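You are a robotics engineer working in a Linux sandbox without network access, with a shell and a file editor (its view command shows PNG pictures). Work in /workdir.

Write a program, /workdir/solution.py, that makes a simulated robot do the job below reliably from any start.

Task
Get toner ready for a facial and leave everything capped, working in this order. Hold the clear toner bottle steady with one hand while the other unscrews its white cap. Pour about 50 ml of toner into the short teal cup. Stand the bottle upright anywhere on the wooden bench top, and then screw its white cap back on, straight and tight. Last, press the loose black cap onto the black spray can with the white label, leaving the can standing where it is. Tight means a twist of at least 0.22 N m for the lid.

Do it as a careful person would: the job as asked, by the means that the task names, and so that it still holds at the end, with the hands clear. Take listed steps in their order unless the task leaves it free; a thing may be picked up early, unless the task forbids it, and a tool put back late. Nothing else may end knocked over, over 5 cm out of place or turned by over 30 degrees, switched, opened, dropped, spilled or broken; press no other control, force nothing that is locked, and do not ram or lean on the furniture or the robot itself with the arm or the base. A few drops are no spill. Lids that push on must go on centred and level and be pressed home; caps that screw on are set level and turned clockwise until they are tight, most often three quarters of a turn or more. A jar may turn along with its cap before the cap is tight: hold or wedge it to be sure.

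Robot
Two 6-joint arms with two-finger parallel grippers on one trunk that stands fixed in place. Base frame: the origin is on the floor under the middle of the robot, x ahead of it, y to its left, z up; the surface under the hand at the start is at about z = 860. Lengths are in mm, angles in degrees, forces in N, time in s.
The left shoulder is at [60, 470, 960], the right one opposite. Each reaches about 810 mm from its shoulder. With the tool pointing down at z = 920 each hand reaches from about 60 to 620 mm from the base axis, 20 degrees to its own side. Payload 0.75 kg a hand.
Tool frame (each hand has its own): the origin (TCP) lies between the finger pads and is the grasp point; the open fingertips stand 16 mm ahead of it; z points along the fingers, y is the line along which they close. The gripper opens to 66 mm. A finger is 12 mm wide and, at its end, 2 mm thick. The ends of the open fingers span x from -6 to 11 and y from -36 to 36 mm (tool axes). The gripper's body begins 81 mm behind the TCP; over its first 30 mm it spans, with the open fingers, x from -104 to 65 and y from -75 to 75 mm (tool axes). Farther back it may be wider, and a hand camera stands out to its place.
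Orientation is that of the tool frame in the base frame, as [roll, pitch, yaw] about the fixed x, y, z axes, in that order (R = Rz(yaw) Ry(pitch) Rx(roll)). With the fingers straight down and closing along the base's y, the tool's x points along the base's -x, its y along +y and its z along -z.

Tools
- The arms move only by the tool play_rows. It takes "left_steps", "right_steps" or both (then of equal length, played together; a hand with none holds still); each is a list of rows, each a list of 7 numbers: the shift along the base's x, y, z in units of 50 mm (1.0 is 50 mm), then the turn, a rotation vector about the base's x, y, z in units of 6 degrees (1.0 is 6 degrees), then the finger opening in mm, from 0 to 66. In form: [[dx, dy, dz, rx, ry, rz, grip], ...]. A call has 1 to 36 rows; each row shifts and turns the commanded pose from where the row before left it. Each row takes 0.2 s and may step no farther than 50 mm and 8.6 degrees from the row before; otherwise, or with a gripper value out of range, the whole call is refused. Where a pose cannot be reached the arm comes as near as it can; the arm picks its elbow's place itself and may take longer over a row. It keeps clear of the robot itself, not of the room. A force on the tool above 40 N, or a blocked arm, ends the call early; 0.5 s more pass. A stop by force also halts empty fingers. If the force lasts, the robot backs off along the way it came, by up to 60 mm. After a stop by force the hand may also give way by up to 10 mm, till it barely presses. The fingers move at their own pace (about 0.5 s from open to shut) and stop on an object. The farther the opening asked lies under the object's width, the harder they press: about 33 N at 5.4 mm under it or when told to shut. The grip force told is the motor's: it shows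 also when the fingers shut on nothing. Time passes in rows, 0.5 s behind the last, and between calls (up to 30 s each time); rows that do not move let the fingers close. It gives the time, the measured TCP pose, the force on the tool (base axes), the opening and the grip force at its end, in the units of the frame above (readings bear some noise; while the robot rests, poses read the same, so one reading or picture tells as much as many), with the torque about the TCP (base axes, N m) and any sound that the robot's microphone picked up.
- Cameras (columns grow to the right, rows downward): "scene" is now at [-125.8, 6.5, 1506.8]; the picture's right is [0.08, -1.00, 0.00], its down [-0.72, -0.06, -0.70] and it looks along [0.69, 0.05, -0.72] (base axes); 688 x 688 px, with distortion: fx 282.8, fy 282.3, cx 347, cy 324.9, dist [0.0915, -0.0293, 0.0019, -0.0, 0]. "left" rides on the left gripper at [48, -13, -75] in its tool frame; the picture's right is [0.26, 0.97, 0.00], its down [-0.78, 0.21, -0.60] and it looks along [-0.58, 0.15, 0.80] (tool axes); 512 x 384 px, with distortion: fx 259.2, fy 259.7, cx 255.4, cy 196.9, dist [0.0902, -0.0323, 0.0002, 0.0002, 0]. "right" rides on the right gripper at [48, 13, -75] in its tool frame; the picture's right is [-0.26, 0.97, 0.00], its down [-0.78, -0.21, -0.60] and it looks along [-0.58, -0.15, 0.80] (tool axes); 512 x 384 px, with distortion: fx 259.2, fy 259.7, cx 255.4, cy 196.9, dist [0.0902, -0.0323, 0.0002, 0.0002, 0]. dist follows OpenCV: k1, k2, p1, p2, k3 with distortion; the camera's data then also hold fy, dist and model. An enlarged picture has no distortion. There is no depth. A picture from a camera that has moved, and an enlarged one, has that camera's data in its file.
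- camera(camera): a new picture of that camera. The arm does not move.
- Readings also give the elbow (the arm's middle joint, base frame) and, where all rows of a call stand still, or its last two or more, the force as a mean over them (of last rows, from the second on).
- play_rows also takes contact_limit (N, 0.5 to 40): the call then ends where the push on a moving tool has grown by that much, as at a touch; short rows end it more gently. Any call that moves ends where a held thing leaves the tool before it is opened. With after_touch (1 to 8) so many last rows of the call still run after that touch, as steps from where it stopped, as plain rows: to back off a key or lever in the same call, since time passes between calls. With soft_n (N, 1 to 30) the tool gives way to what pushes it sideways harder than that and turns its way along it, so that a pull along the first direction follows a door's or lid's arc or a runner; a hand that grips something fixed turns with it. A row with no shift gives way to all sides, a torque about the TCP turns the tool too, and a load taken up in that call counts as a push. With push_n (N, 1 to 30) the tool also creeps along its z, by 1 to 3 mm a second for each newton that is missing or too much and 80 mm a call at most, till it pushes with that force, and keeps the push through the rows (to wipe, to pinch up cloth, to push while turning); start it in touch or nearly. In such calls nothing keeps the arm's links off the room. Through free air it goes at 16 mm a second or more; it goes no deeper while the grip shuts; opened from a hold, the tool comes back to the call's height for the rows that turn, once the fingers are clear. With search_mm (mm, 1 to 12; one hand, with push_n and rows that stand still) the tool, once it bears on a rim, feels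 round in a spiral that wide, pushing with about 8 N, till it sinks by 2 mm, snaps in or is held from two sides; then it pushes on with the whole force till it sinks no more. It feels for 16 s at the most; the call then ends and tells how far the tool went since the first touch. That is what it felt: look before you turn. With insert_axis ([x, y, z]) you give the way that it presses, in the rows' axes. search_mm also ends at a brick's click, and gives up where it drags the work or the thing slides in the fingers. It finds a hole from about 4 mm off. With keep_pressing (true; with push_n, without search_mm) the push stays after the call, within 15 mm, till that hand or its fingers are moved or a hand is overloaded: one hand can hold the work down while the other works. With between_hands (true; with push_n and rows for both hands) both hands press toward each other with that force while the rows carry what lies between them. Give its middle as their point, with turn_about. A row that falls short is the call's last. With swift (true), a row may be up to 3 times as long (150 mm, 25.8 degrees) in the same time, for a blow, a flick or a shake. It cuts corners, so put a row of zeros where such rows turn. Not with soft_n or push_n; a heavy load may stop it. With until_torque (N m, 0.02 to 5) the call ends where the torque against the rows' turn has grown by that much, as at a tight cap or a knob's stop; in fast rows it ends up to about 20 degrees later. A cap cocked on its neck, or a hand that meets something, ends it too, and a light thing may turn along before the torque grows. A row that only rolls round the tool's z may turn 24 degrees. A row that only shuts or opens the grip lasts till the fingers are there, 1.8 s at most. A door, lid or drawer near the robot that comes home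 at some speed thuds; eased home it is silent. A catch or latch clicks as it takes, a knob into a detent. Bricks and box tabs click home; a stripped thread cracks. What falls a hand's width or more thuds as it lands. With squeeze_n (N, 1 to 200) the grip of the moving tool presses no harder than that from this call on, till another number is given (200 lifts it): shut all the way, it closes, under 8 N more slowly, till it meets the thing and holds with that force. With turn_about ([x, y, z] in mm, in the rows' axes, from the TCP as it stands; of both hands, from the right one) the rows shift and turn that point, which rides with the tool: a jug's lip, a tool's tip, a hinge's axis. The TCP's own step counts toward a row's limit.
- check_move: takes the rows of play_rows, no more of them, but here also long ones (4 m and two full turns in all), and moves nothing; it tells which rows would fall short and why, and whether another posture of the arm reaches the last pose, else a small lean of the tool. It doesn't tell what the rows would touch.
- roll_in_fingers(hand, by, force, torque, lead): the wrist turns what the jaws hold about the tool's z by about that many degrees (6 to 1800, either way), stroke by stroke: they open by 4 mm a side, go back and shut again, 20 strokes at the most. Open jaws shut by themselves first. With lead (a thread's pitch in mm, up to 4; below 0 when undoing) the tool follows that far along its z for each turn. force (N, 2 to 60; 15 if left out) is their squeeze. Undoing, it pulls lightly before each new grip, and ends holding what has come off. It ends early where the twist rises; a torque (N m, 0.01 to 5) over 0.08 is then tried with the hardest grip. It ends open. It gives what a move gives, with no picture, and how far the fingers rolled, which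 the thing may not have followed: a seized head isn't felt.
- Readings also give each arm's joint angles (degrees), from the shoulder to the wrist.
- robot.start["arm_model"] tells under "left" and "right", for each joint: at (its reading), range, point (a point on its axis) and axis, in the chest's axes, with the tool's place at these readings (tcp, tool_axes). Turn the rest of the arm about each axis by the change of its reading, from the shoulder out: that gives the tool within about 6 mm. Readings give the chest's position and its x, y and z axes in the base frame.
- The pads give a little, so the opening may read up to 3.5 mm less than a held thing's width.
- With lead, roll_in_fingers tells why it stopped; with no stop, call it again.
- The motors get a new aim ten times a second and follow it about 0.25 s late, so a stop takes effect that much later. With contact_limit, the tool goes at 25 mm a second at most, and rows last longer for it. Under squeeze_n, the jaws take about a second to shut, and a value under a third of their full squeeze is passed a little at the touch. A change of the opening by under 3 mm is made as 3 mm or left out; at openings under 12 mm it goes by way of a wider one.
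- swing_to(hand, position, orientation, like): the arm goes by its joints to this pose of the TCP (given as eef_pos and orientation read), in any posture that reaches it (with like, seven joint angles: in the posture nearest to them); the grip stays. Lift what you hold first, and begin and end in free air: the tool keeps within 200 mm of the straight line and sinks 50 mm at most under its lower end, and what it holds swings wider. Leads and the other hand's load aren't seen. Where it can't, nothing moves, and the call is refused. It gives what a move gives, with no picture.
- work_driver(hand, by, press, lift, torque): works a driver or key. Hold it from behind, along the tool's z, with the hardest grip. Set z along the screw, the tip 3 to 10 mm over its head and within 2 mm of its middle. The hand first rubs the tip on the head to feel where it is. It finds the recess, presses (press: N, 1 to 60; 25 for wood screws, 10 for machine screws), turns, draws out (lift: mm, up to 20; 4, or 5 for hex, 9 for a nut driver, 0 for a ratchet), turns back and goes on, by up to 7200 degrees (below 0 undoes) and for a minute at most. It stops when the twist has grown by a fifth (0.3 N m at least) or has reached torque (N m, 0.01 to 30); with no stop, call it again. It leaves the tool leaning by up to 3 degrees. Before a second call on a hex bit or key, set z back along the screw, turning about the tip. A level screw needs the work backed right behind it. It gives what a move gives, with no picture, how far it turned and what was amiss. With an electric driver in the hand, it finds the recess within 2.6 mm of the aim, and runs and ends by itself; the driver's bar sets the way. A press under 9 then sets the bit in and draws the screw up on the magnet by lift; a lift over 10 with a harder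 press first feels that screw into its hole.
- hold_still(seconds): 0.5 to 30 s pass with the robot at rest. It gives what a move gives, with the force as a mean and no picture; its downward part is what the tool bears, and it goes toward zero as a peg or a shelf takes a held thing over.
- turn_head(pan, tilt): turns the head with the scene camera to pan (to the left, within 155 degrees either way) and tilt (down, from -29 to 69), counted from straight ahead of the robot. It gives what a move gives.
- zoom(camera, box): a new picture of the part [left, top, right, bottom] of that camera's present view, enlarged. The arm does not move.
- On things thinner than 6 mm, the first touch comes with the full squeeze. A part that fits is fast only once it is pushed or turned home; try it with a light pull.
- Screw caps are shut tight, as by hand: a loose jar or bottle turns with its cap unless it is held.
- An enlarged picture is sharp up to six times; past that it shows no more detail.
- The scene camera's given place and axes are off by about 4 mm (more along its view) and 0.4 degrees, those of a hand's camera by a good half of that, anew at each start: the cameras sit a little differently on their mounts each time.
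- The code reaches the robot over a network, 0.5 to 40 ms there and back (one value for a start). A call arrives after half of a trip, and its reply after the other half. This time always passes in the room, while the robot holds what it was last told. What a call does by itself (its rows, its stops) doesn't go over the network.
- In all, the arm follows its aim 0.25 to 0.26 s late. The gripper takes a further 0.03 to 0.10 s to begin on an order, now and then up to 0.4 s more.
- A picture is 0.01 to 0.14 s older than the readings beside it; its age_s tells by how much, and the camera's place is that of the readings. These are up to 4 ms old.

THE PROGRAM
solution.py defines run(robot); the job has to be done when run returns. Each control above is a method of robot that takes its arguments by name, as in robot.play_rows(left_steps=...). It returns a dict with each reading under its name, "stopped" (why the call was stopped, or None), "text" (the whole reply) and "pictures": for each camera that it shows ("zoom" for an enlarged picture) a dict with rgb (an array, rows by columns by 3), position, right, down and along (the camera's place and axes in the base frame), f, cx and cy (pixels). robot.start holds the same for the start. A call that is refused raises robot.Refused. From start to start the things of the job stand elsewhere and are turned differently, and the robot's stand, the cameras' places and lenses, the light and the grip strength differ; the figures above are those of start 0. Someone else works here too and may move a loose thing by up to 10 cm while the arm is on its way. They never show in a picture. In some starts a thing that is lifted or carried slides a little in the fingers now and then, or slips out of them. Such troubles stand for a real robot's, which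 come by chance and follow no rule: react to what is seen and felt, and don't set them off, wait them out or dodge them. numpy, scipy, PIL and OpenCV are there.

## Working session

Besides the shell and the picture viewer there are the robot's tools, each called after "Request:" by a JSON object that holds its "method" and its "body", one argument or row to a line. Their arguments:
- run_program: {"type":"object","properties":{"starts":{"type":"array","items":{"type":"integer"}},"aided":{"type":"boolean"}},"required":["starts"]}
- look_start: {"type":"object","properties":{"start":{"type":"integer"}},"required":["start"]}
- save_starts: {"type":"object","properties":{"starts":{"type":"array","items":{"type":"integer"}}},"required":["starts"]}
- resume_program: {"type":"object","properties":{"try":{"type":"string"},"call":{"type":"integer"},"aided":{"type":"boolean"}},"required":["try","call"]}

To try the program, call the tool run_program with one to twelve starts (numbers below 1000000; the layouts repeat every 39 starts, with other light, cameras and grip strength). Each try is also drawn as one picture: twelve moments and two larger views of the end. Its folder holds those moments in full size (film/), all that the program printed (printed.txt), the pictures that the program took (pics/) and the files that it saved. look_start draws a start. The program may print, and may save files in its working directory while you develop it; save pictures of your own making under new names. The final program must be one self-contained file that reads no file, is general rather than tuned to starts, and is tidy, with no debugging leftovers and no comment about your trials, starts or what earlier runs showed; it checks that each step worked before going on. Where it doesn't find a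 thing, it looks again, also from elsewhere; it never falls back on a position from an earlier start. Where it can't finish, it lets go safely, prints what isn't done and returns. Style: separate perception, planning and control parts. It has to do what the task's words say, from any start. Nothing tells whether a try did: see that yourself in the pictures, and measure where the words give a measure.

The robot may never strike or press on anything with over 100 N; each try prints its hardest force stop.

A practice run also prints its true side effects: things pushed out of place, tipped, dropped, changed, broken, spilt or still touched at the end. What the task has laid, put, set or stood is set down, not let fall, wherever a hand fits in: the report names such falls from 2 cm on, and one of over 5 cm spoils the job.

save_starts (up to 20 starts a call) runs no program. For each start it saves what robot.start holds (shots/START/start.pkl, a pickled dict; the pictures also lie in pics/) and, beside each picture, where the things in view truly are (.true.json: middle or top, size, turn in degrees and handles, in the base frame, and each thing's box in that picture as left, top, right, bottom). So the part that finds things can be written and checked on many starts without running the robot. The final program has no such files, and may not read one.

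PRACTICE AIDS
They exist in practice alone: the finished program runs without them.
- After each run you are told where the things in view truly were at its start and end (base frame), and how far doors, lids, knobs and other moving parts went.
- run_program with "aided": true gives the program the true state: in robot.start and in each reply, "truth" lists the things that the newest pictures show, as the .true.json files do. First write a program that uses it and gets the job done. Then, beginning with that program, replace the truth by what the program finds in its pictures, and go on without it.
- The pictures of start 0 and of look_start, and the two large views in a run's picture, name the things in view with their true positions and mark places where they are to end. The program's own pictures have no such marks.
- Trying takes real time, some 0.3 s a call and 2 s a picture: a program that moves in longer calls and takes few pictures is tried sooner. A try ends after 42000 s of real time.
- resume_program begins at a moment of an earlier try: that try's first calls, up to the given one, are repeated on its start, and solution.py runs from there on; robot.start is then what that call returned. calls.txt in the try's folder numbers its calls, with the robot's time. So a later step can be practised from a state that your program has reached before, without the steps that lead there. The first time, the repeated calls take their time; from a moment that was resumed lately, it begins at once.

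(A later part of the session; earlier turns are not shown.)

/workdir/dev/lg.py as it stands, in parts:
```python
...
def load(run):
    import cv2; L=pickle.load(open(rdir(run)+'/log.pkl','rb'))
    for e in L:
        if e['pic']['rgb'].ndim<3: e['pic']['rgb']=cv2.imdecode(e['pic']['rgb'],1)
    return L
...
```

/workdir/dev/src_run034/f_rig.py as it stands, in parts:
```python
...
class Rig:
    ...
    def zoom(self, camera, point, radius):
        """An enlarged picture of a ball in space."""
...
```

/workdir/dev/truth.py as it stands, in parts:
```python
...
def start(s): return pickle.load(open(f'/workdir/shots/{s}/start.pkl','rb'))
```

Request:
{"method": "run_program", "body": {
  "starts": [10,13,16,19],
  "aided": true
}}

```text
start 10: the program ran to its end; ended at 189 s after 165 calls; force stops 0; side effects: toner bottle is still touched; picture: runs/035_start10/film.png
truly, at the start (base frame, mm): toner bottle middle [330.0, 107.0, 929.0], turned 85.0 degrees; mixing cup middle [435.0, 252.0, 895.0], turned -119.0 degrees; deodorant can middle [350.0, 35.0, 921.0], turned -15.0 degrees; lid middle [330.0, 107.0, 992.0], turned 85.0 degrees; deodorant can cap middle [380.0, -150.0, 884.0], turned -90.0 degrees; measuring jug middle [596.0, 173.0, 920.0], turned -80.0 degrees; rinsing beaker middle [610.0, 30.0, 910.0], turned -90.0 degrees; wax spatula middle [600.0, -115.0, 861.0], turned -94.0 degrees; battery middle [650.0, 219.0, 885.0], turned -90.0 degrees; battery middle [650.0, 251.0, 885.0], turned -90.0 degrees; battery middle [650.0, 283.0, 885.0], turned -90.0 degrees; blush brush middle [639.0, -194.0, 874.0], turned -85.0 degrees
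truly, at the end (base frame, mm): toner bottle middle [311.0, -77.0, 929.0], turned 103.0 degrees; mixing cup middle [435.0, 252.0, 895.0], turned -119.0 degrees; deodorant can middle [350.0, 35.0, 921.0], turned -15.0 degrees; lid middle [311.0, -77.0, 994.0], turned -107.0 degrees; deodorant can cap middle [380.0, -150.0, 884.0], turned -90.0 degrees; wax spatula middle [600.0, -115.0, 861.0], turned -94.0 degrees; rinsing beaker middle [610.0, 30.0, 910.0], turned -90.0 degrees; blush brush middle [639.0, -194.0, 874.0], turned -85.0 degrees; measuring jug middle [596.0, 173.0, 920.0], turned -80.0 degrees; wax pot middle [692.0, -6.0, 898.0], turned -110.0 degrees; powder brush middle [640.0, -276.0, 874.0], turned -85.0 degrees
truly, parts that move: battery tester bay spring contact slides from 0 (shut) to 3 (open) mm: -0 at the start, -0 to -0 on the way, -0 at the end; battery tester switch turns from -7 (shut) to 7 (open) degrees: -7 at the start, -7 to -7 on the way, -7 at the end; electric toothbrush button slides from 0 (shut) to 3 (open) mm: -0 at the start, -0 to -0 on the way, -0 at the end; right bench top drawer slides from 0 (shut) to 343 (open) mm: 0 at the start, 0 to 0 on the way, 0 at the end; wax warmer dial turns from 0 (shut) to 180 (open) degrees: 0 at the start, 0 to 0 on the way, 0 at the end

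start 13: the program ran to its end; ended at 181 s after 158 calls; force stops 0; side effects: toner bottle is still touched; picture: runs/035_start13/film.png
truly, at the start (base frame, mm): toner bottle middle [355.0, 175.0, 929.0], turned -141.0 degrees; mixing cup middle [488.0, 422.0, 895.0], turned -164.0 degrees; care bench top top [660.0, 220.0, 860.0], turned -90.0 degrees; deodorant can middle [293.0, -13.0, 921.0], turned -156.0 degrees; lid middle [355.0, 175.0, 992.0], turned -141.0 degrees; measuring jug middle [596.0, 273.0, 920.0], turned -80.0 degrees; cleaning sponge middle [545.0, -580.0, 877.0]; rinsing beaker middle [610.0, 130.0, 910.0], turned -90.0 degrees; deodorant can cap middle [380.0, -50.0, 884.0], turned -90.0 degrees; battery middle [650.0, 319.0, 885.0], turned -90.0 degrees; battery middle [650.0, 351.0, 885.0], turned -90.0 degrees; battery middle [650.0, 383.0, 885.0], turned -90.0 degrees; battery middle [650.0, 415.0, 885.0], turned -90.0 degrees; right bench top drawer middle [438.0, -430.0, 736.0], slid to 0.0 (shut 0.0, open 343.0)
truly, at the end (base frame, mm): toner bottle middle [289.0, -196.0, 929.0], turned -137.0 degrees; mixing cup middle [488.0, 422.0, 895.0], turned -164.0 degrees; care bench top top [660.0, 220.0, 860.0], turned -90.0 degrees; deodorant can middle [293.0, -13.0, 921.0], turned -156.0 degrees; lid middle [289.0, -196.0, 994.0], turned 12.0 degrees; deodorant can cap middle [380.0, -50.0, 884.0], turned -90.0 degrees; right bench top drawer middle [438.0, -430.0, 736.0], slid to 0.0 (shut 0.0, open 343.0); powder brush middle [640.0, -176.0, 874.0], turned -85.0 degrees; blush brush middle [639.0, -94.0, 874.0], turned -85.0 degrees; wax spatula middle [600.0, -15.0, 861.0], turned -94.0 degrees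; face cloth middle [633.0, -342.0, 863.0], its own corners [[526.0, -245.0, 865.0], [534.0, -442.0, 863.0], [733.0, -435.0, 863.0], [725.0, -238.0, 864.0]], 100% lying open; right bench second drawer middle [437.0, -430.0, 593.0], slid to 0.0 (shut 0.0, open 343.0)
truly, parts that move: right bench top drawer slides from 0 (shut) to 343 (open) mm: 0 at the start, 0 to 0 on the way, 0 at the end; battery tester switch turns from -7 (shut) to 7 (open) degrees: -7 at the start, -7 to -7 on the way, -7 at the end; battery tester bay spring contact slides from 0 (shut) to 3 (open) mm: -0 at the start, -0 to -0 on the way, -0 at the end; wax warmer dial turns from 0 (shut) to 180 (open) degrees: 0 at the start, 0 to 0 on the way, 0 at the end; right bench second drawer slides from 0 (shut) to 343 (open) mm: 0 at the start, 0 to 0 on the way, 0 at the end

start 16: the program ran to its end; ended at 179 s after 162 calls; force stops 0; side effects: toner bottle is still touched; picture: runs/035_start16/film.png
truly, at the start (base frame, mm): toner bottle middle [389.0, 15.0, 929.0], turned -35.0 degrees; mixing cup middle [416.0, 238.0, 895.0], turned -76.0 degrees; deodorant can middle [557.0, -67.0, 921.0], turned -140.0 degrees; lid middle [389.0, 15.0, 992.0], turned -35.0 degrees; deodorant can cap middle [380.0, -150.0, 884.0], turned -90.0 degrees; measuring jug middle [596.0, 173.0, 920.0], turned -80.0 degrees; rinsing beaker middle [610.0, 30.0, 910.0], turned -90.0 degrees; wax spatula middle [600.0, -115.0, 861.0], turned -94.0 degrees; blush brush middle [639.0, -195.0, 874.0], turned -85.0 degrees
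truly, at the end (base frame, mm): toner bottle middle [315.0, -57.0, 929.0], turned -43.0 degrees; mixing cup middle [416.0, 238.0, 895.0], turned -76.0 degrees; deodorant can middle [557.0, -67.0, 921.0], turned -140.0 degrees; lid middle [315.0, -57.0, 994.0], turned 106.0 degrees; deodorant can cap middle [380.0, -150.0, 884.0], turned -90.0 degrees; wax spatula middle [600.0, -115.0, 861.0], turned -94.0 degrees; rinsing beaker middle [610.0, 30.0, 910.0], turned -90.0 degrees; blush brush middle [639.0, -195.0, 874.0], turned -85.0 degrees; measuring jug middle [596.0, 173.0, 920.0], turned -80.0 degrees; wax pot middle [692.0, -6.0, 898.0], turned -110.0 degrees; powder brush middle [640.0, -276.0, 874.0], turned -85.0 degrees; battery middle [650.0, 219.0, 885.0], turned -90.0 degrees
truly, parts that move: battery tester bay spring contact slides from 0 (shut) to 3 (open) mm: -0 at the start, -0 to -0 on the way, -0 at the end; battery tester switch turns from -7 (shut) to 7 (open) degrees: -7 at the start, -7 to -7 on the way, -7 at the end; electric toothbrush button slides from 0 (shut) to 3 (open) mm: -0 at the start, -0 to -0 on the way, -0 at the end; right bench top drawer slides from 0 (shut) to 343 (open) mm: 0 at the start, 0 to 0 on the way, 0 at the end; wax warmer dial turns from 0 (shut) to 180 (open) degrees: 0 at the start, 0 to 0 on the way, 0 at the end

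start 19: the program ran to its end; ended at 188 s after 164 calls; force stops 0; side effects: toner bottle is still touched; picture: runs/035_start19/film.png
truly, at the start (base frame, mm): toner bottle middle [275.0, 181.0, 929.0], turned 105.0 degrees; mixing cup middle [464.0, 439.0, 895.0], turned -137.0 degrees; care bench top top [660.0, 220.0, 860.0], turned -90.0 degrees; deodorant can middle [492.0, 157.0, 921.0], turned -111.0 degrees; lid middle [275.0, 181.0, 992.0], turned 105.0 degrees; measuring jug middle [596.0, 273.0, 920.0], turned -80.0 degrees; battery middle [650.0, 415.0, 885.0], turned -90.0 degrees; cleaning sponge middle [545.0, -580.0, 877.0]; battery middle [650.0, 383.0, 885.0], turned -90.0 degrees; battery tester switch middle [662.0, 482.0, 884.0], turned to -7.0 degrees (shut -7.0, open 7.0); battery middle [650.0, 351.0, 885.0], turned -90.0 degrees; battery middle [650.0, 319.0, 885.0], turned -90.0 degrees; battery tester middle [690.0, 500.0, 876.0], turned -90.0 degrees; right bench top drawer middle [438.0, -430.0, 736.0], slid to 0.0 (shut 0.0, open 343.0)
truly, at the end (base frame, mm): toner bottle middle [310.0, -219.0, 929.0], turned 112.0 degrees; mixing cup middle [464.0, 439.0, 895.0], turned -137.0 degrees; care bench top top [660.0, 220.0, 860.0], turned -90.0 degrees; deodorant can middle [492.0, 157.0, 921.0], turned -111.0 degrees; lid middle [310.0, -219.0, 994.0], turned -98.0 degrees; deodorant can cap middle [380.0, -50.0, 884.0], turned -90.0 degrees; right bench top drawer middle [438.0, -430.0, 736.0], slid to 0.0 (shut 0.0, open 343.0); powder brush middle [640.0, -176.0, 874.0], turned -85.0 degrees; blush brush middle [639.0, -94.0, 874.0], turned -85.0 degrees; face cloth middle [633.0, -342.0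, 863.0], its own corners [[526.0, -245.0, 865.0], [534.0, -442.0, 863.0], [733.0, -435.0, 863.0], [725.0, -238.0, 864.0]], 100% lying open; wax spatula middle [600.0, -15.0, 861.0], turned -94.0 degrees; right bench second drawer middle [437.0, -430.0, 593.0], slid to 0.0 (shut 0.0, open 343.0); cleaning sponge middle [545.0, -580.0, 877.0]
truly, parts that move: battery tester switch turns from -7 (shut) to 7 (open) degrees: -7 at the start, -7 to -7 on the way, -7 at the end; right bench top drawer slides from 0 (shut) to 343 (open) mm: 0 at the start, 0 to 0 on the way, 0 at the end; battery tester bay spring contact slides from 0 (shut) to 3 (open) mm: -0 at the start, -0 to -0 on the way, -0 at the end; wax warmer dial turns from 0 (shut) to 180 (open) degrees: 0 at the start, 0 to 0 on the way, 0 at the end; right bench second drawer slides from 0 (shut) to 343 (open) mm: 0 at the start, 0 to 0 on the way, 0 at the end
```

```bash
cd /workdir/dev; for s in 10 13 16 19; do echo == $s; grep "PEEK\|EXC" ../runs/035_start$s/dbg.txt | sed -E 's/ +/ /g; s/PEEK//' | cut -c1-190; done
```

```text
== 10
  closed [312.0, -77.0, 929.0] 103.0 0 rel 0.0 right [312.8 -78. 146.5] F[12.3 19. 4.7] w28.4 ff32.6 left [314.3 -78.6 64.5] F[ 1. -0.4 2.5] w47.6 ff32.5
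  tw [-0.5, -0.36, -0.27, -0.13, -0.07, -0.07]
  0 [312.0, -77.0, 929.0] 103.0 0 rel 37.0 right [311.7 -79.4 146.8] F[ 5.4 5.8 -0.5] w28.4 ff33.0 left [313.9 -78.7 64.5] F[-0.5 0.4 3.3] w47.6 ff32.9
  tw [-0.08, -0.09, -0.08, -0.09, -0.11, -0.08]
  1 [312.0, -77.0, 929.0] 103.0 0 rel 74.0 right [312.2 -80.1 147.2] F[1.1 1.4 2.4] w28.4 ff33.7 left [313.9 -78.7 64.5] F[-0.8 0.6 2.4] w47.6 ff32.5
  tw [-0.09, -0.08, -0.07, -0.11, -0.13, -0.11]
  2 [311.0, -77.0, 929.0] 103.0 1 rel 112.0 right [312.5 -80.8 147.6] F[ 4.1 4.6 14.6] w28.4 ff32.9 left [313.9 -78.8 64.9] F[-0.6 -2. 2.3] w47.6 ff33.3
  tw [-0.16, -0.13, -0.14, -0.1, -0.1, -0.12]
  3 [311.0, -77.0, 929.0] 103.0 1 rel 149.0 right [312.8 -81.1 147.9] F[ 0.6 0.1 18.4] w28.4 ff32.8 left [313.5 -79.1 65. ] F[-0.6 -0.8 3. ] w47.6 ff32.7
== 13
  closed [289.0, -196.0, 929.0] -137.0 0 rel 0.0 right [ 288. -199.5 142.8] F[-3. -3.4 4.3] w28.3 ff33.1 left [ 289.5 -200.1 73.3] F[-1. 5.1 4.1] w46.2 ff32.6
  tw [-0.51, -0.43, -0.32, -0.23, -0.1, -0.1]
  0 [289.0, -196.0, 929.0] -137.0 0 rel 37.0 right [ 288.2 -199.9 143.2] F[ 3.8 1.7 12.9] w28.3 ff33.2 left [ 289.7 -200. 73.3] F[-1. 4.4 3.2] w46.2 ff33.3
  tw [-0.1, -0.07, -0.07, -0.08, -0.09, -0.05]
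  1 [289.0, -196.0, 929.0] -137.0 0 rel 74.0 right [ 288.6 -200.3 143.3] F[ 2. -0.9 19.8] w28.3 ff32.8 left [ 289.7 -200.1 73.1] F[-1.3 3.3 3.6] w46.2 ff33.1
  tw [-0.11, -0.09, -0.1, -0.02, -0.05, -0.06]
  2 [289.0, -196.0, 929.0] -137.0 0 rel 112.0 right [ 289.1 -200.7 144. ] F[-3.4 -5.5 17.3] w28.3 ff33.1 left [ 289.8 -200.1 73.1] F[-0.7 3.8 2.6] w46.2 ff32.7
  tw [-0.05, -0.08, -0.09, -0.08, -0.03, -0.1]
  3 [289.0, -196.0, 929.0] -137.0 0 rel 149.0 right [ 289.8 -200.8 144. ] F[ 1.2 -1.7 26.9] w28.3 ff33.0 left [ 289.8 -200.1 73. ] F[-0.5 1.4 2.8] w46.2 ff33.7
== 16
  closed [315.0, -57.0, 929.0] -43.0 0 rel 0.0 right [315.3 -60.9 142.9] F[4.1 7.5 0.1] w27.8 ff33.0 left [317.1 -62.1 66.8] F[-0.4 0.3 2.1] w46.3 ff33.1
  tw [-0.49, -0.4, -0.28, -0.19, -0.06, -0.04]
  0 [315.0, -57.0, 929.0] -43.0 0 rel 36.0 right [314.8 -61.4 143.3] F[ 9.1 15.1 0.5] w27.8 ff33.2 left [316.8 -62.4 66.8] F[-0.6 1.6 3. ] w46.3 ff32.8
  tw [-0.05, -0.06, -0.07, -0.08, -0.09, -0.08]
  1 [315.0, -57.0, 929.0] -43.0 0 rel 74.0 right [315. -61.7 143.6] F[ 7.1 11.3 7.7] w27.8 ff32.6 left [316.5 -62.5 66.7] F[-1.2 0.9 2.7] w46.3 ff32.7
  tw [-0.09, -0.04, -0.11, -0.09, -0.13, -0.04]
  2 [315.0, -57.0, 929.0] -43.0 0 rel 111.0 right [315.5 -61.9 144.3] F[-1.1 -0.1 6.9] w27.8 ff33.0 left [316.5 -62.6 66.7] F[0. 0.6 3.1] w46.3 ff33.0
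  tw [-0.09, -0.08, -0.13, -0.1, -0.07, -0.12]
  3 [315.0, -57.0, 929.0] -43.0 0 rel 149.0 right [315.7 -62. 144.6] F[-3.8 -6.7 10. ] w27.8 ff33.1 left [316.3 -62.7 66.6] F[-1.4 1.1 2.6] w46.3 ff32.6
== 19
  closed [310.0, -219.0, 929.0] 112.0 0 rel 0.0 right [ 307.9 -217.6 144.5] F[4.2 2.9 4.6] w28.5 ff33.0 left [ 308.6 -217.4 63.9] F[ 1.5 -3.1 2. ] w47.6 ff33.2
  tw [-0.46, -0.4, -0.23, -0.15, -0.07, -0.1]
  0 [310.0, -219.0, 929.0] 112.0 0 rel 37.0 right [ 307.8 -217.8 144.8] F[2. 2.2 5.2] w28.5 ff32.6 left [ 308.6 -217.3 63.9] F[ 0.8 -1.9 2.6] w47.6 ff33.1
  tw [-0.15, -0.1, -0.13, -0.09, -0.09, -0.11]
  1 [310.0, -219.0, 929.0] 112.0 0 rel 74.0 right [ 307.7 -217.9 145.1] F[ 1.1 -1.9 12. ] w28.5 ff32.6 left [ 308.6 -217.2 63.9] F[ 0.9 -1.4 2.3] w47.6 ff33.2
  tw [-0.08, -0.13, -0.08, -0.07, -0.11, -0.18]
  2 [310.0, -218.0, 929.0] 112.0 0 rel 112.0 right [ 307.8 -218.1 145.5] F[ 6.9 5.8 22.7] w28.5 ff32.6 left [ 308.5 -217.2 63.8] F[-0.2 -2.4 1.8] w47.6 ff32.9
  tw [-0.14, -0.16, -0.14, -0.12, -0.07, -0.11]
  3 [310.0, -218.0, 929.0] 112.0 0 rel 150.0 right [ 307.8 -218.1 145.8] F[-4.4 -4.5 17. ] w28.4 ff32.7 left [ 308.4 -217.2 63.8] F[ 1.4 -0.3 2. ] w47.6 ff33.0
```

```bash
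cd /workdir/dev; cat > t47.py <<'E'
import sys,pickle,glob,numpy as np,re
for d in sorted(glob.glob(f'/workdir/runs/{int(sys.argv[1]):03d}_*'),key=lambda d:int(d.split('start')[1])):
    L=pickle.load(open(d+'/log.pkl','rb')); out=[]
    for i,e in enumerate(L):
        T={t['name']:t for t in e['truth'] or []}
        if 'toner bottle' in T and ('unscrew' in e['tag'] or 'uncap/set_down' in e['tag']):
            s=(T['toner bottle']['yaw'],round(e['w']['left'],1),round(e['tool']['left'][0][2]-860))
            if not out or out[-1][0]!=s[0]: out.append(s)
    c=re.findall(r'close\(right,white cap\) -> None right (.*?) w',open(d+'/dbg.txt').read())
    print(d.split('start')[1],out[:4],re.sub(' +',' ',c[0]) if c else '')
E
python3 t47.py 34; python3 t47.py 30
```

```text
1 [(34.0, 46.3, 68)] [336.6 -80.4 141.9] F[-3.6 -5.7 -3.2]
2 [(136.0, 46.6, 67)] [288.9 -60.3 145.1] F[-0.1 -1.2 0. ]
3 [(13.0, 47.6, 68), (16.0, 46.3, 68)] [309.8 -59. 144.5] F[10.8 18.5 4.3]
4 [(-27.0, 47.5, 67)] [ 288.4 -158.1 142.2] F[1.3 1.5 9.4]
5 [(80.0, 46.2, 71)] [ 296.9 -101.8 143.6] F[-2.7 -6.2 0. ]
6 [(-58.0, 46.9, 64)] [344.4 -79.2 142.7] F[11.1 16.2 1.8]
7 [(-113.0, 46.6, 69), (-112.0, 46.6, 69), (-113.0, 46.4, 69)] [316.1 -58.6 140.3] F[-1.7 -4.6 -0.2]
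8 [(163.0, 46.4, 68)] [394. -98. 143.4] F[14.1 16. 2.4]
9 [(-34.0, 46.7, 68), (-35.0, 46.4, 68)] [368.1 -77.6 142.6] F[17.1 19. 5.7]
10 [(103.0, 47.7, 62), (-165.0, 46.8, 65)] [313.5 -78.9 142.8] F[ 3.5 7.6 10.3]
11 [(-32.0, 46.7, 66)] [289.1 -41.6 143.9] F[ 5.7 11.7 0.5]
12 [(-167.0, 46.7, 65)] [ 299. -198.7 144.2] F[ 4.4 7. 13.1]
1 [(37.0, 46.8, 64), (35.0, 46.4, 66)] [365. -75.4 142.4] F[14.7 18.8 4.9]
2 [(154.0, 46.6, 68), (153.0, 46.2, 71)] [311.6 -96.9 144.1] F[-1.4 -4.2 -0.1]
3 [(14.0, 47.5, 67)] [309.9 -60.4 142.4] F[10.2 18.6 5. ]
4 [(-5.0, 47.3, 64)] [329.2 -78.1 143.8] F[ 2.2 5.9 -1. ]
5 [(37.0, 46.9, 66), (36.0, 46.5, 66)] [317.9 -20.1 143. ] F[12.9 21.8 5.9]
6 [(-54.0, 46.7, 65), (-55.0, 46.7, 65)] [364.6 -60.3 143.9] F[13.1 19.6 4. ]
7 [(-155.0, 46.2, 69)] [321.3 -60.5 143.7] F[13.1 19.5 5.6]
8 [(164.0, 46.7, 73)] [417.9 -99. 142.8] F[15.6 14.4 2.1]
9 [(-33.0, 46.7, 66), (-34.0, 46.7, 74)] [365.2 -60.1 144.7] F[ 9. 10.5 4.8]
10 [(105.0, 46.4, 69), (106.0, 46.4, 76)] [314.2 -78.9 144. ] F[6.3 9.3 3.4]
11 [(-13.0, 47.5, 68)] [311. -40.9 142.3] F[ 0. -3.3 1.1]
12 [] 
```

```bash
cd /workdir/dev; sed -n 112,135p ../runs/034_start10/calls.txt | tr '\n' ';'; cat > ../solution.py <<'E'
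import numpy as np
def run(robot):
    def show(r,tag): print(tag,r['t'],'tz',r['right_torque'][2],'F',r['right_contact_force'],'z',r['right_eef_pos'][2],'w',r['right_grip_width'],r['left_grip_width'],r['left_finger_force'],'Ltq',r['left_torque'][2])
    def peek():
        r=robot.zoom(camera='scene',box=[300,280,480,460]); T={t['name']:t for t in r['truth']}
        print([(k,T[k]['centre'],T[k]['yaw']) for k in('toner bottle','lid') if k in T])
    show(robot.start,'start'); peek()
    for k in range(6): show(robot.play_rows(right_steps=[[0,0,0,0,0,1.0,0]]),k)
    peek()
    for j in range(2):
        show(robot.play_rows(right_steps=[[0,0,-0.1,0,0,0,0]]*2),'press')
        for k in range(4): show(robot.play_rows(right_steps=[[0,0,0,0,0,1.0,0]]),k)
        peek()
E
```

```text
112 142.1 s play_rows;113 143.3 s play_rows;114 144.6 s play_rows;115 144.6 s zoom;116 144.7 s zoom;117 149.1 s play_rows;118 149.2 s zoom;119 150.7 s play_rows;120 152.6 s play_rows;121 154.3 s play_rows;122 157.5 s play_rows;123 159.2 s play_rows;124 161.2 s play_rows;125 161.9 s play_rows;126 162.8 s play_rows;127 164.2 s play_rows;128 167.4 s play_rows;129 169.1 s play_rows;130 171.2 s play_rows;131 171.9 s play_rows;132 172.6 s play_rows;133 174.0 s play_rows;134 177.1 s play_rows;135 179.0 s play_rows;
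```

Request:
{"method": "resume_program", "body": {
  "try": "034_start10",
  "call": 121,
  "aided": true
}}

```text
start 10: the program ran to its end; ended at 167 s after 20 calls; force stops 0; side effects: toner bottle is still touched; toner bottle/cap is still touched; picture: runs/036_start10/film.png
truly, at the start (base frame, mm): toner bottle middle [330.0, 107.0, 929.0], turned 85.0 degrees; mixing cup middle [435.0, 252.0, 895.0], turned -119.0 degrees; deodorant can middle [350.0, 35.0, 921.0], turned -15.0 degrees; lid middle [330.0, 107.0, 992.0], turned 85.0 degrees; deodorant can cap middle [380.0, -150.0, 884.0], turned -90.0 degrees; measuring jug middle [596.0, 173.0, 920.0], turned -80.0 degrees; rinsing beaker middle [610.0, 30.0, 910.0], turned -90.0 degrees; wax spatula middle [600.0, -115.0, 861.0], turned -94.0 degrees; battery middle [650.0, 219.0, 885.0], turned -90.0 degrees; battery middle [650.0, 251.0, 885.0], turned -90.0 degrees; battery middle [650.0, 283.0, 885.0], turned -90.0 degrees; blush brush middle [639.0, -194.0, 874.0], turned -85.0 degrees
truly, at the end (base frame, mm): toner bottle middle [312.0, -77.0, 929.0], turned 103.0 degrees; mixing cup middle [435.0, 252.0, 895.0], turned -119.0 degrees; deodorant can middle [350.0, 35.0, 921.0], turned -15.0 degrees; lid middle [312.0, -76.0, 993.0], turned -174.0 degrees; deodorant can cap middle [380.0, -150.0, 884.0], turned -90.0 degrees; wax spatula middle [600.0, -115.0, 861.0], turned -94.0 degrees; rinsing beaker middle [610.0, 30.0, 910.0], turned -90.0 degrees; blush brush middle [639.0, -194.0, 874.0], turned -85.0 degrees; measuring jug middle [596.0, 173.0, 920.0], turned -80.0 degrees; wax pot middle [692.0, -6.0, 898.0], turned -110.0 degrees; powder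 brush middle [640.0, -276.0, 874.0], turned -85.0 degrees
truly, parts that move: battery tester switch turns from -7 (shut) to 7 (open) degrees: -7 at the start, -7 to -7 on the way, -7 at the end; electric toothbrush button slides from 0 (shut) to 3 (open) mm: -0 at the start, -0 to -0 on the way, -0 at the end; right bench top drawer slides from 0 (shut) to 343 (open) mm: 0 at the start, 0 to 0 on the way, 0 at the end; wax warmer dial turns from 0 (shut) to 180 (open) degrees: 0 at the start, 0 to 0 on the way, 0 at the end
start 154.3 tz 0.0 F [4.9, 7.0, 10.5] z 1002.5 w 28.3 47.7 33.1 Ltq 0.01
[('toner bottle', [312.0, -77.0, 929.0], 103.0), ('lid', [312.0, -77.0, 993.0], 103.0)]
0 155.1 tz -0.49 F [-2.6, -1.5, 3.7] z 1002.5 w 28.3 47.7 32.8 Ltq 0.26
1 155.8 tz -0.42 F [8.6, 15.3, 14.8] z 1002.6 w 28.3 47.7 33.4 Ltq 0.29
2 156.6 tz -0.32 F [0.1, 2.6, 4.6] z 1002.7 w 28.3 47.7 33.1 Ltq 0.32
3 157.3 tz -0.18 F [-0.9, 0.5, 1.6] z 1002.8 w 28.3 47.7 32.6 Ltq 0.21
4 158.0 tz -0.07 F [1.4, 3.0, 6.1] z 1002.8 w 28.3 47.7 33.5 Ltq 0.09
5 158.8 tz -0.08 F [-3.7, -3.7, 1.6] z 1002.9 w 28.3 47.7 32.9 Ltq 0.11
[('toner bottle', [312.0, -77.0, 929.0], 103.0), ('lid', [312.0, -77.0, 993.0], 138.0)]
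press 159.7 tz -0.05 F [6.5, 11.1, 21.6] z 1002.8 w 28.3 47.7 32.7 Ltq -0.04
0 160.4 tz -0.08 F [-0.8, -0.3, 14.1] z 1002.8 w 28.3 47.7 32.6 Ltq 0.05
1 161.2 tz -0.1 F [6.7, 11.6, 21.5] z 1002.9 w 28.3 47.7 33.1 Ltq 0.01
2 161.9 tz -0.12 F [5.0, 8.2, 18.2] z 1002.9 w 28.3 47.7 33.3 Ltq 0.04
3 162.6 tz -0.06 F [-0.1, 1.3, 14.7] z 1002.9 w 28.3 47.7 32.9 Ltq -0.06
[('toner bottle', [312.0, -77.0, 929.0], 103.0), ('lid', [312.0, -77.0, 993.0], 162.0)]
press 163.6 tz -0.14 F [4.7, 10.0, 29.8] z 1002.9 w 28.3 47.7 32.4 Ltq -0.12
0 164.3 tz -0.1 F [4.8, 8.7, 31.1] z 1002.9 w 28.3 47.7 33.1 Ltq -0.2
1 165.1 tz -0.11 F [-7.0, -11.5, 15.6] z 1003.0 w 28.3 47.7 33.1 Ltq 0.14
2 165.8 tz -0.1 F [0.7, 1.4, 25.3] z 1003.0 w 28.3 47.7 33.4 Ltq 0.11
3 166.5 tz -0.12 F [1.2, 0.7, 25.4] z 1003.4 w 28.3 47.7 32.7 Ltq 0.12
[('toner bottle', [312.0, -77.0, 929.0], 103.0), ('lid', [312.0, -76.0, 993.0], -174.0)]
```

```bash
cd /workdir/dev; cat > ../solution.py <<'E'
import numpy as np
from scipy.spatial.transform import Rotation as Ro
def run(robot):
    def show(r,tag): print(tag,r['t'],'tz',r['right_torque'][2],'F',r['right_contact_force'],'z',r['right_eef_pos'][2],'w',r['right_grip_width'],r['left_grip_width'],r['left_finger_force'],'Ltq',r['left_torque'][2])
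    def peek():
        r=robot.zoom(camera='scene',box=[300,280,480,460]); T={t['name']:t for t in r['truth']}
        print([(k,T[k]['centre'],T[k]['yaw']) for k in('toner bottle','lid') if k in T])
    ax=-Ro.from_euler('xyz',robot.start['right_orientation'],degrees=True).as_matrix()[:,2]
    row=lambda a:[*(ax*a*0.012/50).tolist(),*(ax*a/6).tolist(),0]
    show(robot.play_rows(right_steps=[row(11.54)]*5),'fast'); peek()
    for k in range(4): show(robot.play_rows(right_steps=[row(5)]),k)
    peek()
    for j in range(2):
        show(robot.play_rows(right_steps=[[0,0,-0.1,0,0,0,0]]*2),'press')
        for k in range(4): show(robot.play_rows(right_steps=[row(5)]),k)
        peek()
E
```

```text
(no output)
```

Request:
{"method": "resume_program", "body": {
  "try": "034_start10",
  "call": 121,
  "aided": true
}}

```text
start 10: the program ran to its end; ended at 167 s after 19 calls; force stops 0; side effects: toner bottle is still touched; toner bottle/cap is still touched; picture: runs/037_start10/film.png
truly, at the start (base frame, mm): toner bottle middle [330.0, 107.0, 929.0], turned 85.0 degrees; mixing cup middle [435.0, 252.0, 895.0], turned -119.0 degrees; deodorant can middle [350.0, 35.0, 921.0], turned -15.0 degrees; lid middle [330.0, 107.0, 992.0], turned 85.0 degrees; deodorant can cap middle [380.0, -150.0, 884.0], turned -90.0 degrees; measuring jug middle [596.0, 173.0, 920.0], turned -80.0 degrees; rinsing beaker middle [610.0, 30.0, 910.0], turned -90.0 degrees; wax spatula middle [600.0, -115.0, 861.0], turned -94.0 degrees; battery middle [650.0, 219.0, 885.0], turned -90.0 degrees; battery middle [650.0, 251.0, 885.0], turned -90.0 degrees; battery middle [650.0, 283.0, 885.0], turned -90.0 degrees; blush brush middle [639.0, -194.0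, 874.0], turned -85.0 degrees
truly, at the end (base frame, mm): toner bottle middle [312.0, -77.0, 929.0], turned 103.0 degrees; mixing cup middle [435.0, 252.0, 895.0], turned -119.0 degrees; deodorant can middle [350.0, 35.0, 921.0], turned -15.0 degrees; lid middle [312.0, -77.0, 994.0], turned -140.0 degrees; deodorant can cap middle [380.0, -150.0, 884.0], turned -90.0 degrees; rinsing beaker middle [610.0, 30.0, 910.0], turned -90.0 degrees; blush brush middle [639.0, -194.0, 874.0], turned -85.0 degrees; measuring jug middle [596.0, 173.0, 920.0], turned -80.0 degrees; wax pot middle [692.0, -6.0, 898.0], turned -110.0 degrees; powder brush middle [640.0, -276.0, 874.0], turned -85.0 degrees
fast 155.9 tz -0.07 F [-9.1, -13.5, 1.1] z 1003.2 w 28.3 47.7 32.6 Ltq 0.15
[('toner bottle', [312.0, -77.0, 929.0], 103.0), ('lid', [312.0, -77.0, 993.0], 160.0)]
0 156.6 tz -0.06 F [-2.1, -2.8, 1.8] z 1003.2 w 28.3 47.7 33.4 Ltq 0.05
1 157.4 tz -0.06 F [-8.5, -14.7, -0.2] z 1003.3 w 28.3 47.7 32.8 Ltq 0.18
2 158.1 tz -0.05 F [-2.0, -0.2, 0.8] z 1003.3 w 28.3 47.7 32.4 Ltq 0.09
3 158.9 tz -0.08 F [-2.6, -4.0, 1.5] z 1003.4 w 28.3 47.7 33.0 Ltq 0.02
[('toner bottle', [312.0, -77.0, 929.0], 103.0), ('lid', [312.0, -77.0, 993.0], -180.0)]
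press 159.9 tz -0.02 F [7.6, 11.8, 21.3] z 1003.2 w 28.3 47.7 32.8 Ltq -0.02
0 160.6 tz -0.06 F [-1.8, -2.7, 12.8] z 1003.3 w 28.3 47.7 33.2 Ltq 0.0
1 161.4 tz -0.09 F [-2.3, -2.7, 11.9] z 1003.3 w 28.3 47.7 33.2 Ltq -0.02
2 162.1 tz -0.06 F [4.9, 9.4, 18.7] z 1003.4 w 28.3 47.7 33.1 Ltq 0.1
3 162.8 tz -0.12 F [3.6, 5.5, 15.2] z 1003.4 w 28.3 47.7 33.3 Ltq 0.1
[('toner bottle', [312.0, -77.0, 929.0], 103.0), ('lid', [312.0, -77.0, 994.0], -160.0)]
press 163.8 tz -0.06 F [5.3, 9.2, 29.5] z 1003.3 w 28.3 47.7 32.9 Ltq -0.02
0 164.5 tz -0.14 F [1.6, 4.9, 25.8] z 1003.3 w 28.3 47.7 32.4 Ltq 0.2
1 165.2 tz -0.08 F [0.7, -1.3, 22.6] z 1003.4 w 28.3 47.7 32.9 Ltq 0.12
2 166.0 tz -0.1 F [0.2, -1.1, 22.8] z 1003.4 w 28.3 47.7 32.9 Ltq 0.1
3 166.7 tz -0.12 F [-2.4, -3.3, 18.2] z 1003.4 w 28.3 47.7 32.9 Ltq 0.02
[('toner bottle', [312.0, -77.0, 929.0], 103.0), ('lid', [312.0, -77.0, 994.0], -140.0)]
```

```bash
cd /workdir/dev; cat > ../solution.py <<'E'
def run(robot):
    r=robot.start; print(r['t'],'tz',r['right_torque'],'F',r['right_contact_force'],'p',r['right_eef_pos'],r['right_joint angles'],'w',r['right_grip_width'],r['left_grip_width'],r['left_eef_pos'])
    r=robot.zoom(camera='scene',box=[340,290,460,410]); T={t['name']:t for t in r['truth']}
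    print([(k,T[k]['centre'],T[k]['yaw'],T[k]['tilt']) for k in('toner bottle','lid') if k in T])
E
```

```text
(no output)
```

Request:
{"method": "resume_program", "body": {
  "try": "034_start10",
  "call": 122,
  "aided": true
}}

```text
start 10: the program ran to its end; ended at 158 s after 1 calls; force stops 0; side effects: toner bottle is still touched; toner bottle/cap is still touched; picture: runs/038_start10/film.png
truly, at the start (base frame, mm): toner bottle middle [330.0, 107.0, 929.0], turned 85.0 degrees; mixing cup middle [435.0, 252.0, 895.0], turned -119.0 degrees; deodorant can middle [350.0, 35.0, 921.0], turned -15.0 degrees; lid middle [330.0, 107.0, 992.0], turned 85.0 degrees; deodorant can cap middle [380.0, -150.0, 884.0], turned -90.0 degrees; measuring jug middle [596.0, 173.0, 920.0], turned -80.0 degrees; rinsing beaker middle [610.0, 30.0, 910.0], turned -90.0 degrees; wax spatula middle [600.0, -115.0, 861.0], turned -94.0 degrees; battery middle [650.0, 219.0, 885.0], turned -90.0 degrees; battery middle [650.0, 251.0, 885.0], turned -90.0 degrees; battery middle [650.0, 283.0, 885.0], turned -90.0 degrees; blush brush middle [639.0, -194.0, 874.0], turned -85.0 degrees
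truly, at the end (base frame, mm): toner bottle middle [312.0, -77.0, 929.0], turned 103.0 degrees; mixing cup middle [435.0, 252.0, 895.0], turned -119.0 degrees; deodorant can middle [350.0, 35.0, 921.0], turned -15.0 degrees; lid middle [312.0, -77.0, 994.0], turned -108.0 degrees; deodorant can cap middle [380.0, -150.0, 884.0], turned -90.0 degrees; rinsing beaker middle [610.0, 30.0, 910.0], turned -90.0 degrees; blush brush middle [639.0, -194.0, 874.0], turned -85.0 degrees; measuring jug middle [596.0, 173.0, 920.0], turned -80.0 degrees; wax pot middle [692.0, -6.0, 898.0], turned -110.0 degrees; powder brush middle [640.0, -276.0, 874.0], turned -85.0 degrees
157.5 tz [0.38, -0.1, -0.03] F [-3.5, -5.0, 1.0] p [311.6, -76.4, 1004.1] [57.6, 21.5, 0.0, 71.0, -0.3, 86.9, -72.8] w 28.3 47.7 [317.4, -74.3, 913.8]
[('toner bottle', [312.0, -77.0, 929.0], 103.0, 0), ('lid', [312.0, -77.0, 994.0], -108.0, 0)]
```

Request:
{"method": "resume_program", "body": {
  "try": "034_start10",
  "call": 134,
  "aided": true
}}

```text
start 10: the program ran to its end; ended at 177 s after 1 calls; force stops 0; side effects: toner bottle is still touched; toner bottle/cap is still touched; picture: runs/039_start10/film.png
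truly, at the start (base frame, mm): toner bottle middle [330.0, 107.0, 929.0], turned 85.0 degrees; mixing cup middle [435.0, 252.0, 895.0], turned -119.0 degrees; deodorant can middle [350.0, 35.0, 921.0], turned -15.0 degrees; lid middle [330.0, 107.0, 992.0], turned 85.0 degrees; deodorant can cap middle [380.0, -150.0, 884.0], turned -90.0 degrees; measuring jug middle [596.0, 173.0, 920.0], turned -80.0 degrees; rinsing beaker middle [610.0, 30.0, 910.0], turned -90.0 degrees; wax spatula middle [600.0, -115.0, 861.0], turned -94.0 degrees; battery middle [650.0, 219.0, 885.0], turned -90.0 degrees; battery middle [650.0, 251.0, 885.0], turned -90.0 degrees; battery middle [650.0, 283.0, 885.0], turned -90.0 degrees; blush brush middle [639.0, -194.0, 874.0], turned -85.0 degrees
truly, at the end (base frame, mm): toner bottle middle [312.0, -77.0, 929.0], turned 103.0 degrees; mixing cup middle [435.0, 252.0, 895.0], turned -119.0 degrees; deodorant can middle [350.0, 35.0, 921.0], turned -15.0 degrees; lid middle [311.0, -78.0, 996.0], turned -168.0 degrees; deodorant can cap middle [380.0, -150.0, 884.0], turned -90.0 degrees; rinsing beaker middle [610.0, 30.0, 910.0], turned -90.0 degrees; blush brush middle [639.0, -194.0, 874.0], turned -85.0 degrees; measuring jug middle [596.0, 173.0, 920.0], turned -80.0 degrees; wax pot middle [692.0, -6.0, 898.0], turned -110.0 degrees; powder brush middle [640.0, -276.0, 874.0], turned -85.0 degrees
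177.1 tz [0.36, -0.11, 0.0] F [-6.2, -7.1, -6.0] p [310.6, -77.1, 1007.3] [57.6, 21.7, 0.0, 70.2, -0.2, 88.1, -73.3] w 28.4 47.7 [317.1, -74.7, 914.0]
[('toner bottle', [312.0, -77.0, 929.0], 103.0, 1), ('lid', [311.0, -78.0, 996.0], -168.0, 0)]
```

Request:
{"method": "resume_program", "body": {
  "try": "034_start10",
  "call": 135,
  "aided": true
}}

```text
start 10: the program ran to its end; ended at 179 s after 1 calls; force stops 0; side effects: toner bottle is still touched; toner bottle/cap is still touched; picture: runs/040_start10/film.png
truly, at the start (base frame, mm): toner bottle middle [330.0, 107.0, 929.0], turned 85.0 degrees; mixing cup middle [435.0, 252.0, 895.0], turned -119.0 degrees; deodorant can middle [350.0, 35.0, 921.0], turned -15.0 degrees; lid middle [330.0, 107.0, 992.0], turned 85.0 degrees; deodorant can cap middle [380.0, -150.0, 884.0], turned -90.0 degrees; measuring jug middle [596.0, 173.0, 920.0], turned -80.0 degrees; rinsing beaker middle [610.0, 30.0, 910.0], turned -90.0 degrees; wax spatula middle [600.0, -115.0, 861.0], turned -94.0 degrees; battery middle [650.0, 219.0, 885.0], turned -90.0 degrees; battery middle [650.0, 251.0, 885.0], turned -90.0 degrees; battery middle [650.0, 283.0, 885.0], turned -90.0 degrees; blush brush middle [639.0, -194.0, 874.0], turned -85.0 degrees
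truly, at the end (base frame, mm): toner bottle middle [312.0, -77.0, 929.0], turned 103.0 degrees; mixing cup middle [435.0, 252.0, 895.0], turned -119.0 degrees; deodorant can middle [350.0, 35.0, 921.0], turned -15.0 degrees; lid middle [311.0, -79.0, 1009.0], turned -168.0 degrees; deodorant can cap middle [380.0, -150.0, 884.0], turned -90.0 degrees; wax spatula middle [600.0, -115.0, 861.0], turned -94.0 degrees; rinsing beaker middle [610.0, 30.0, 910.0], turned -90.0 degrees; blush brush middle [639.0, -194.0, 874.0], turned -85.0 degrees; measuring jug middle [596.0, 173.0, 920.0], turned -80.0 degrees; wax pot middle [692.0, -6.0, 898.0], turned -110.0 degrees; powder brush middle [640.0, -276.0, 874.0], turned -85.0 degrees
179.0 tz [0.35, -0.13, 0.07] F [-5.9, -8.4, -9.1] p [310.4, -78.3, 1020.2] [57.5, 21.7, 0.0, 67.7, -0.1, 90.9, -73.5] w 28.4 47.7 [317.4, -74.4, 913.8]
[('toner bottle', [312.0, -77.0, 929.0], 103.0, 0), ('lid', [311.0, -79.0, 1009.0], -168.0, 1)]
```

```bash
cd /workdir/dev; for d in ../runs/034_*; do echo $d $(grep -B1 -m1 "lid_comes_off" $d/dbg.txt | sed -E 's/.*(None|True|False) right +//; s/ +/ /g; s/ w2.*//'); done; sed -n 194,213p src/a_geom.py
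```

```text
../runs/034_start1 [336.9 -79.9 147.5] F[-10.5 -12.9 0.4] [337.2 -78.6 166.4] F[-13.5 -18.2 -9.3]
../runs/034_start10 [313.7 -79.8 147. ] F[1.2 3.1 1. ] [312.8 -80.8 158.4] F[ 9.1 12.6 17.4]
../runs/034_start11 [289.8 -41.8 146.2] F[-2.1 -4.3 -0.6] [289.5 -41.1 167.5] F[-11. -21. -10.4]
../runs/034_start12 [ 299.3 -199.7 148.9] F[0.5 1.3 1.2] [ 298.5 -200.5 166.2] F[-0.3 -1. -9.6]
../runs/034_start2 [288.1 -61.5 147.2] F[2.5 7.8 0.2] [289.5 -61.5 167.5] F[-3.9 -6.1 -6.9]
../runs/034_start3 [310.2 -59.6 146. ] F[ 8.8 14.9 4.7] [309.9 -58.8 166.8] F[ -7.1 -10.2 -5.4]
../runs/034_start4 [ 287.8 -158.1 147.7] F[10.2 12.9 3.2] [ 288. -159. 165.6] F[ 0.1 -2. -10.8]
../runs/034_start5 [ 297.7 -102.2 145.6] F[-4.4 -6.6 0.1] [ 295.3 -100.6 163.4] F[-3.4 -6.7 -9.5]
../runs/034_start6 [344.2 -77.4 146.9] F[ 6.7 11. 1.2] [345.6 -78.1 165.6] F[-12.4 -16.9 -8. ]
../runs/034_start7 [317.3 -58.6 146.9] F[ -7.7 -12.4 0.3] [318. -57.9 165.4] F[-11.2 -18. -9. ]
../runs/034_start8 [392.8 -98. 144.8] F[-6.6 -8.8 -1.6] [393. -97.4 169.6] F[-15.5 -17.6 -9.3]
../runs/034_start9 [368. -77.5 143.5] F[1.3 1.6 6.4] [369.6 -76.7 162.4] F[-15.1 -19.4 -10.3]

    def camera_pose(self, q, given, error=None):
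        error = self.error if error is None else error
        return self.correction(q, error) @ given @ small_motion(error[12:])

    def drag(self, q):
        """By how much a joint's command leads it, against friction and weight, as it turns down and up."""
        pose, elbow, wrist = self.chain(q)
        outward = about_z(self.sign[0] * q[0])[:, 0]
        load = outward @ (0.0083 * (elbow - self.shoulder) + 0.011 * (wrist - self.shoulder) + 0.62 * pose.axis)
        droop = 0.62 * np.cross(UP, pose.axis) @ (pose.R @ about_z(-self.sign[5] * q[5]))[:, 1]
        low = [-0.15, -0.5 - 0.28 * load, -0.75, -0.12, -0.1 - 0.7 * max(droop, 0), -0.08]
        high = [0.12, 0.25 - 0.085 * load, -0.03, 0.12, 0.05 - 0.4 * droop, 0.08]
        return np.array(low), np.array(high)

    def give(self, q, force):
        """By how much more the commands must lead the joints for the tool to exert a force."""
        pose = self.read_pose(q)
        levers = np.array([self.read_pose(q + 0.01 * joint).p - pose.p for joint in np.eye(6)]) / np.radians(0.01)
        return self.COMPLIANCE * (levers @ force) / 1000
```

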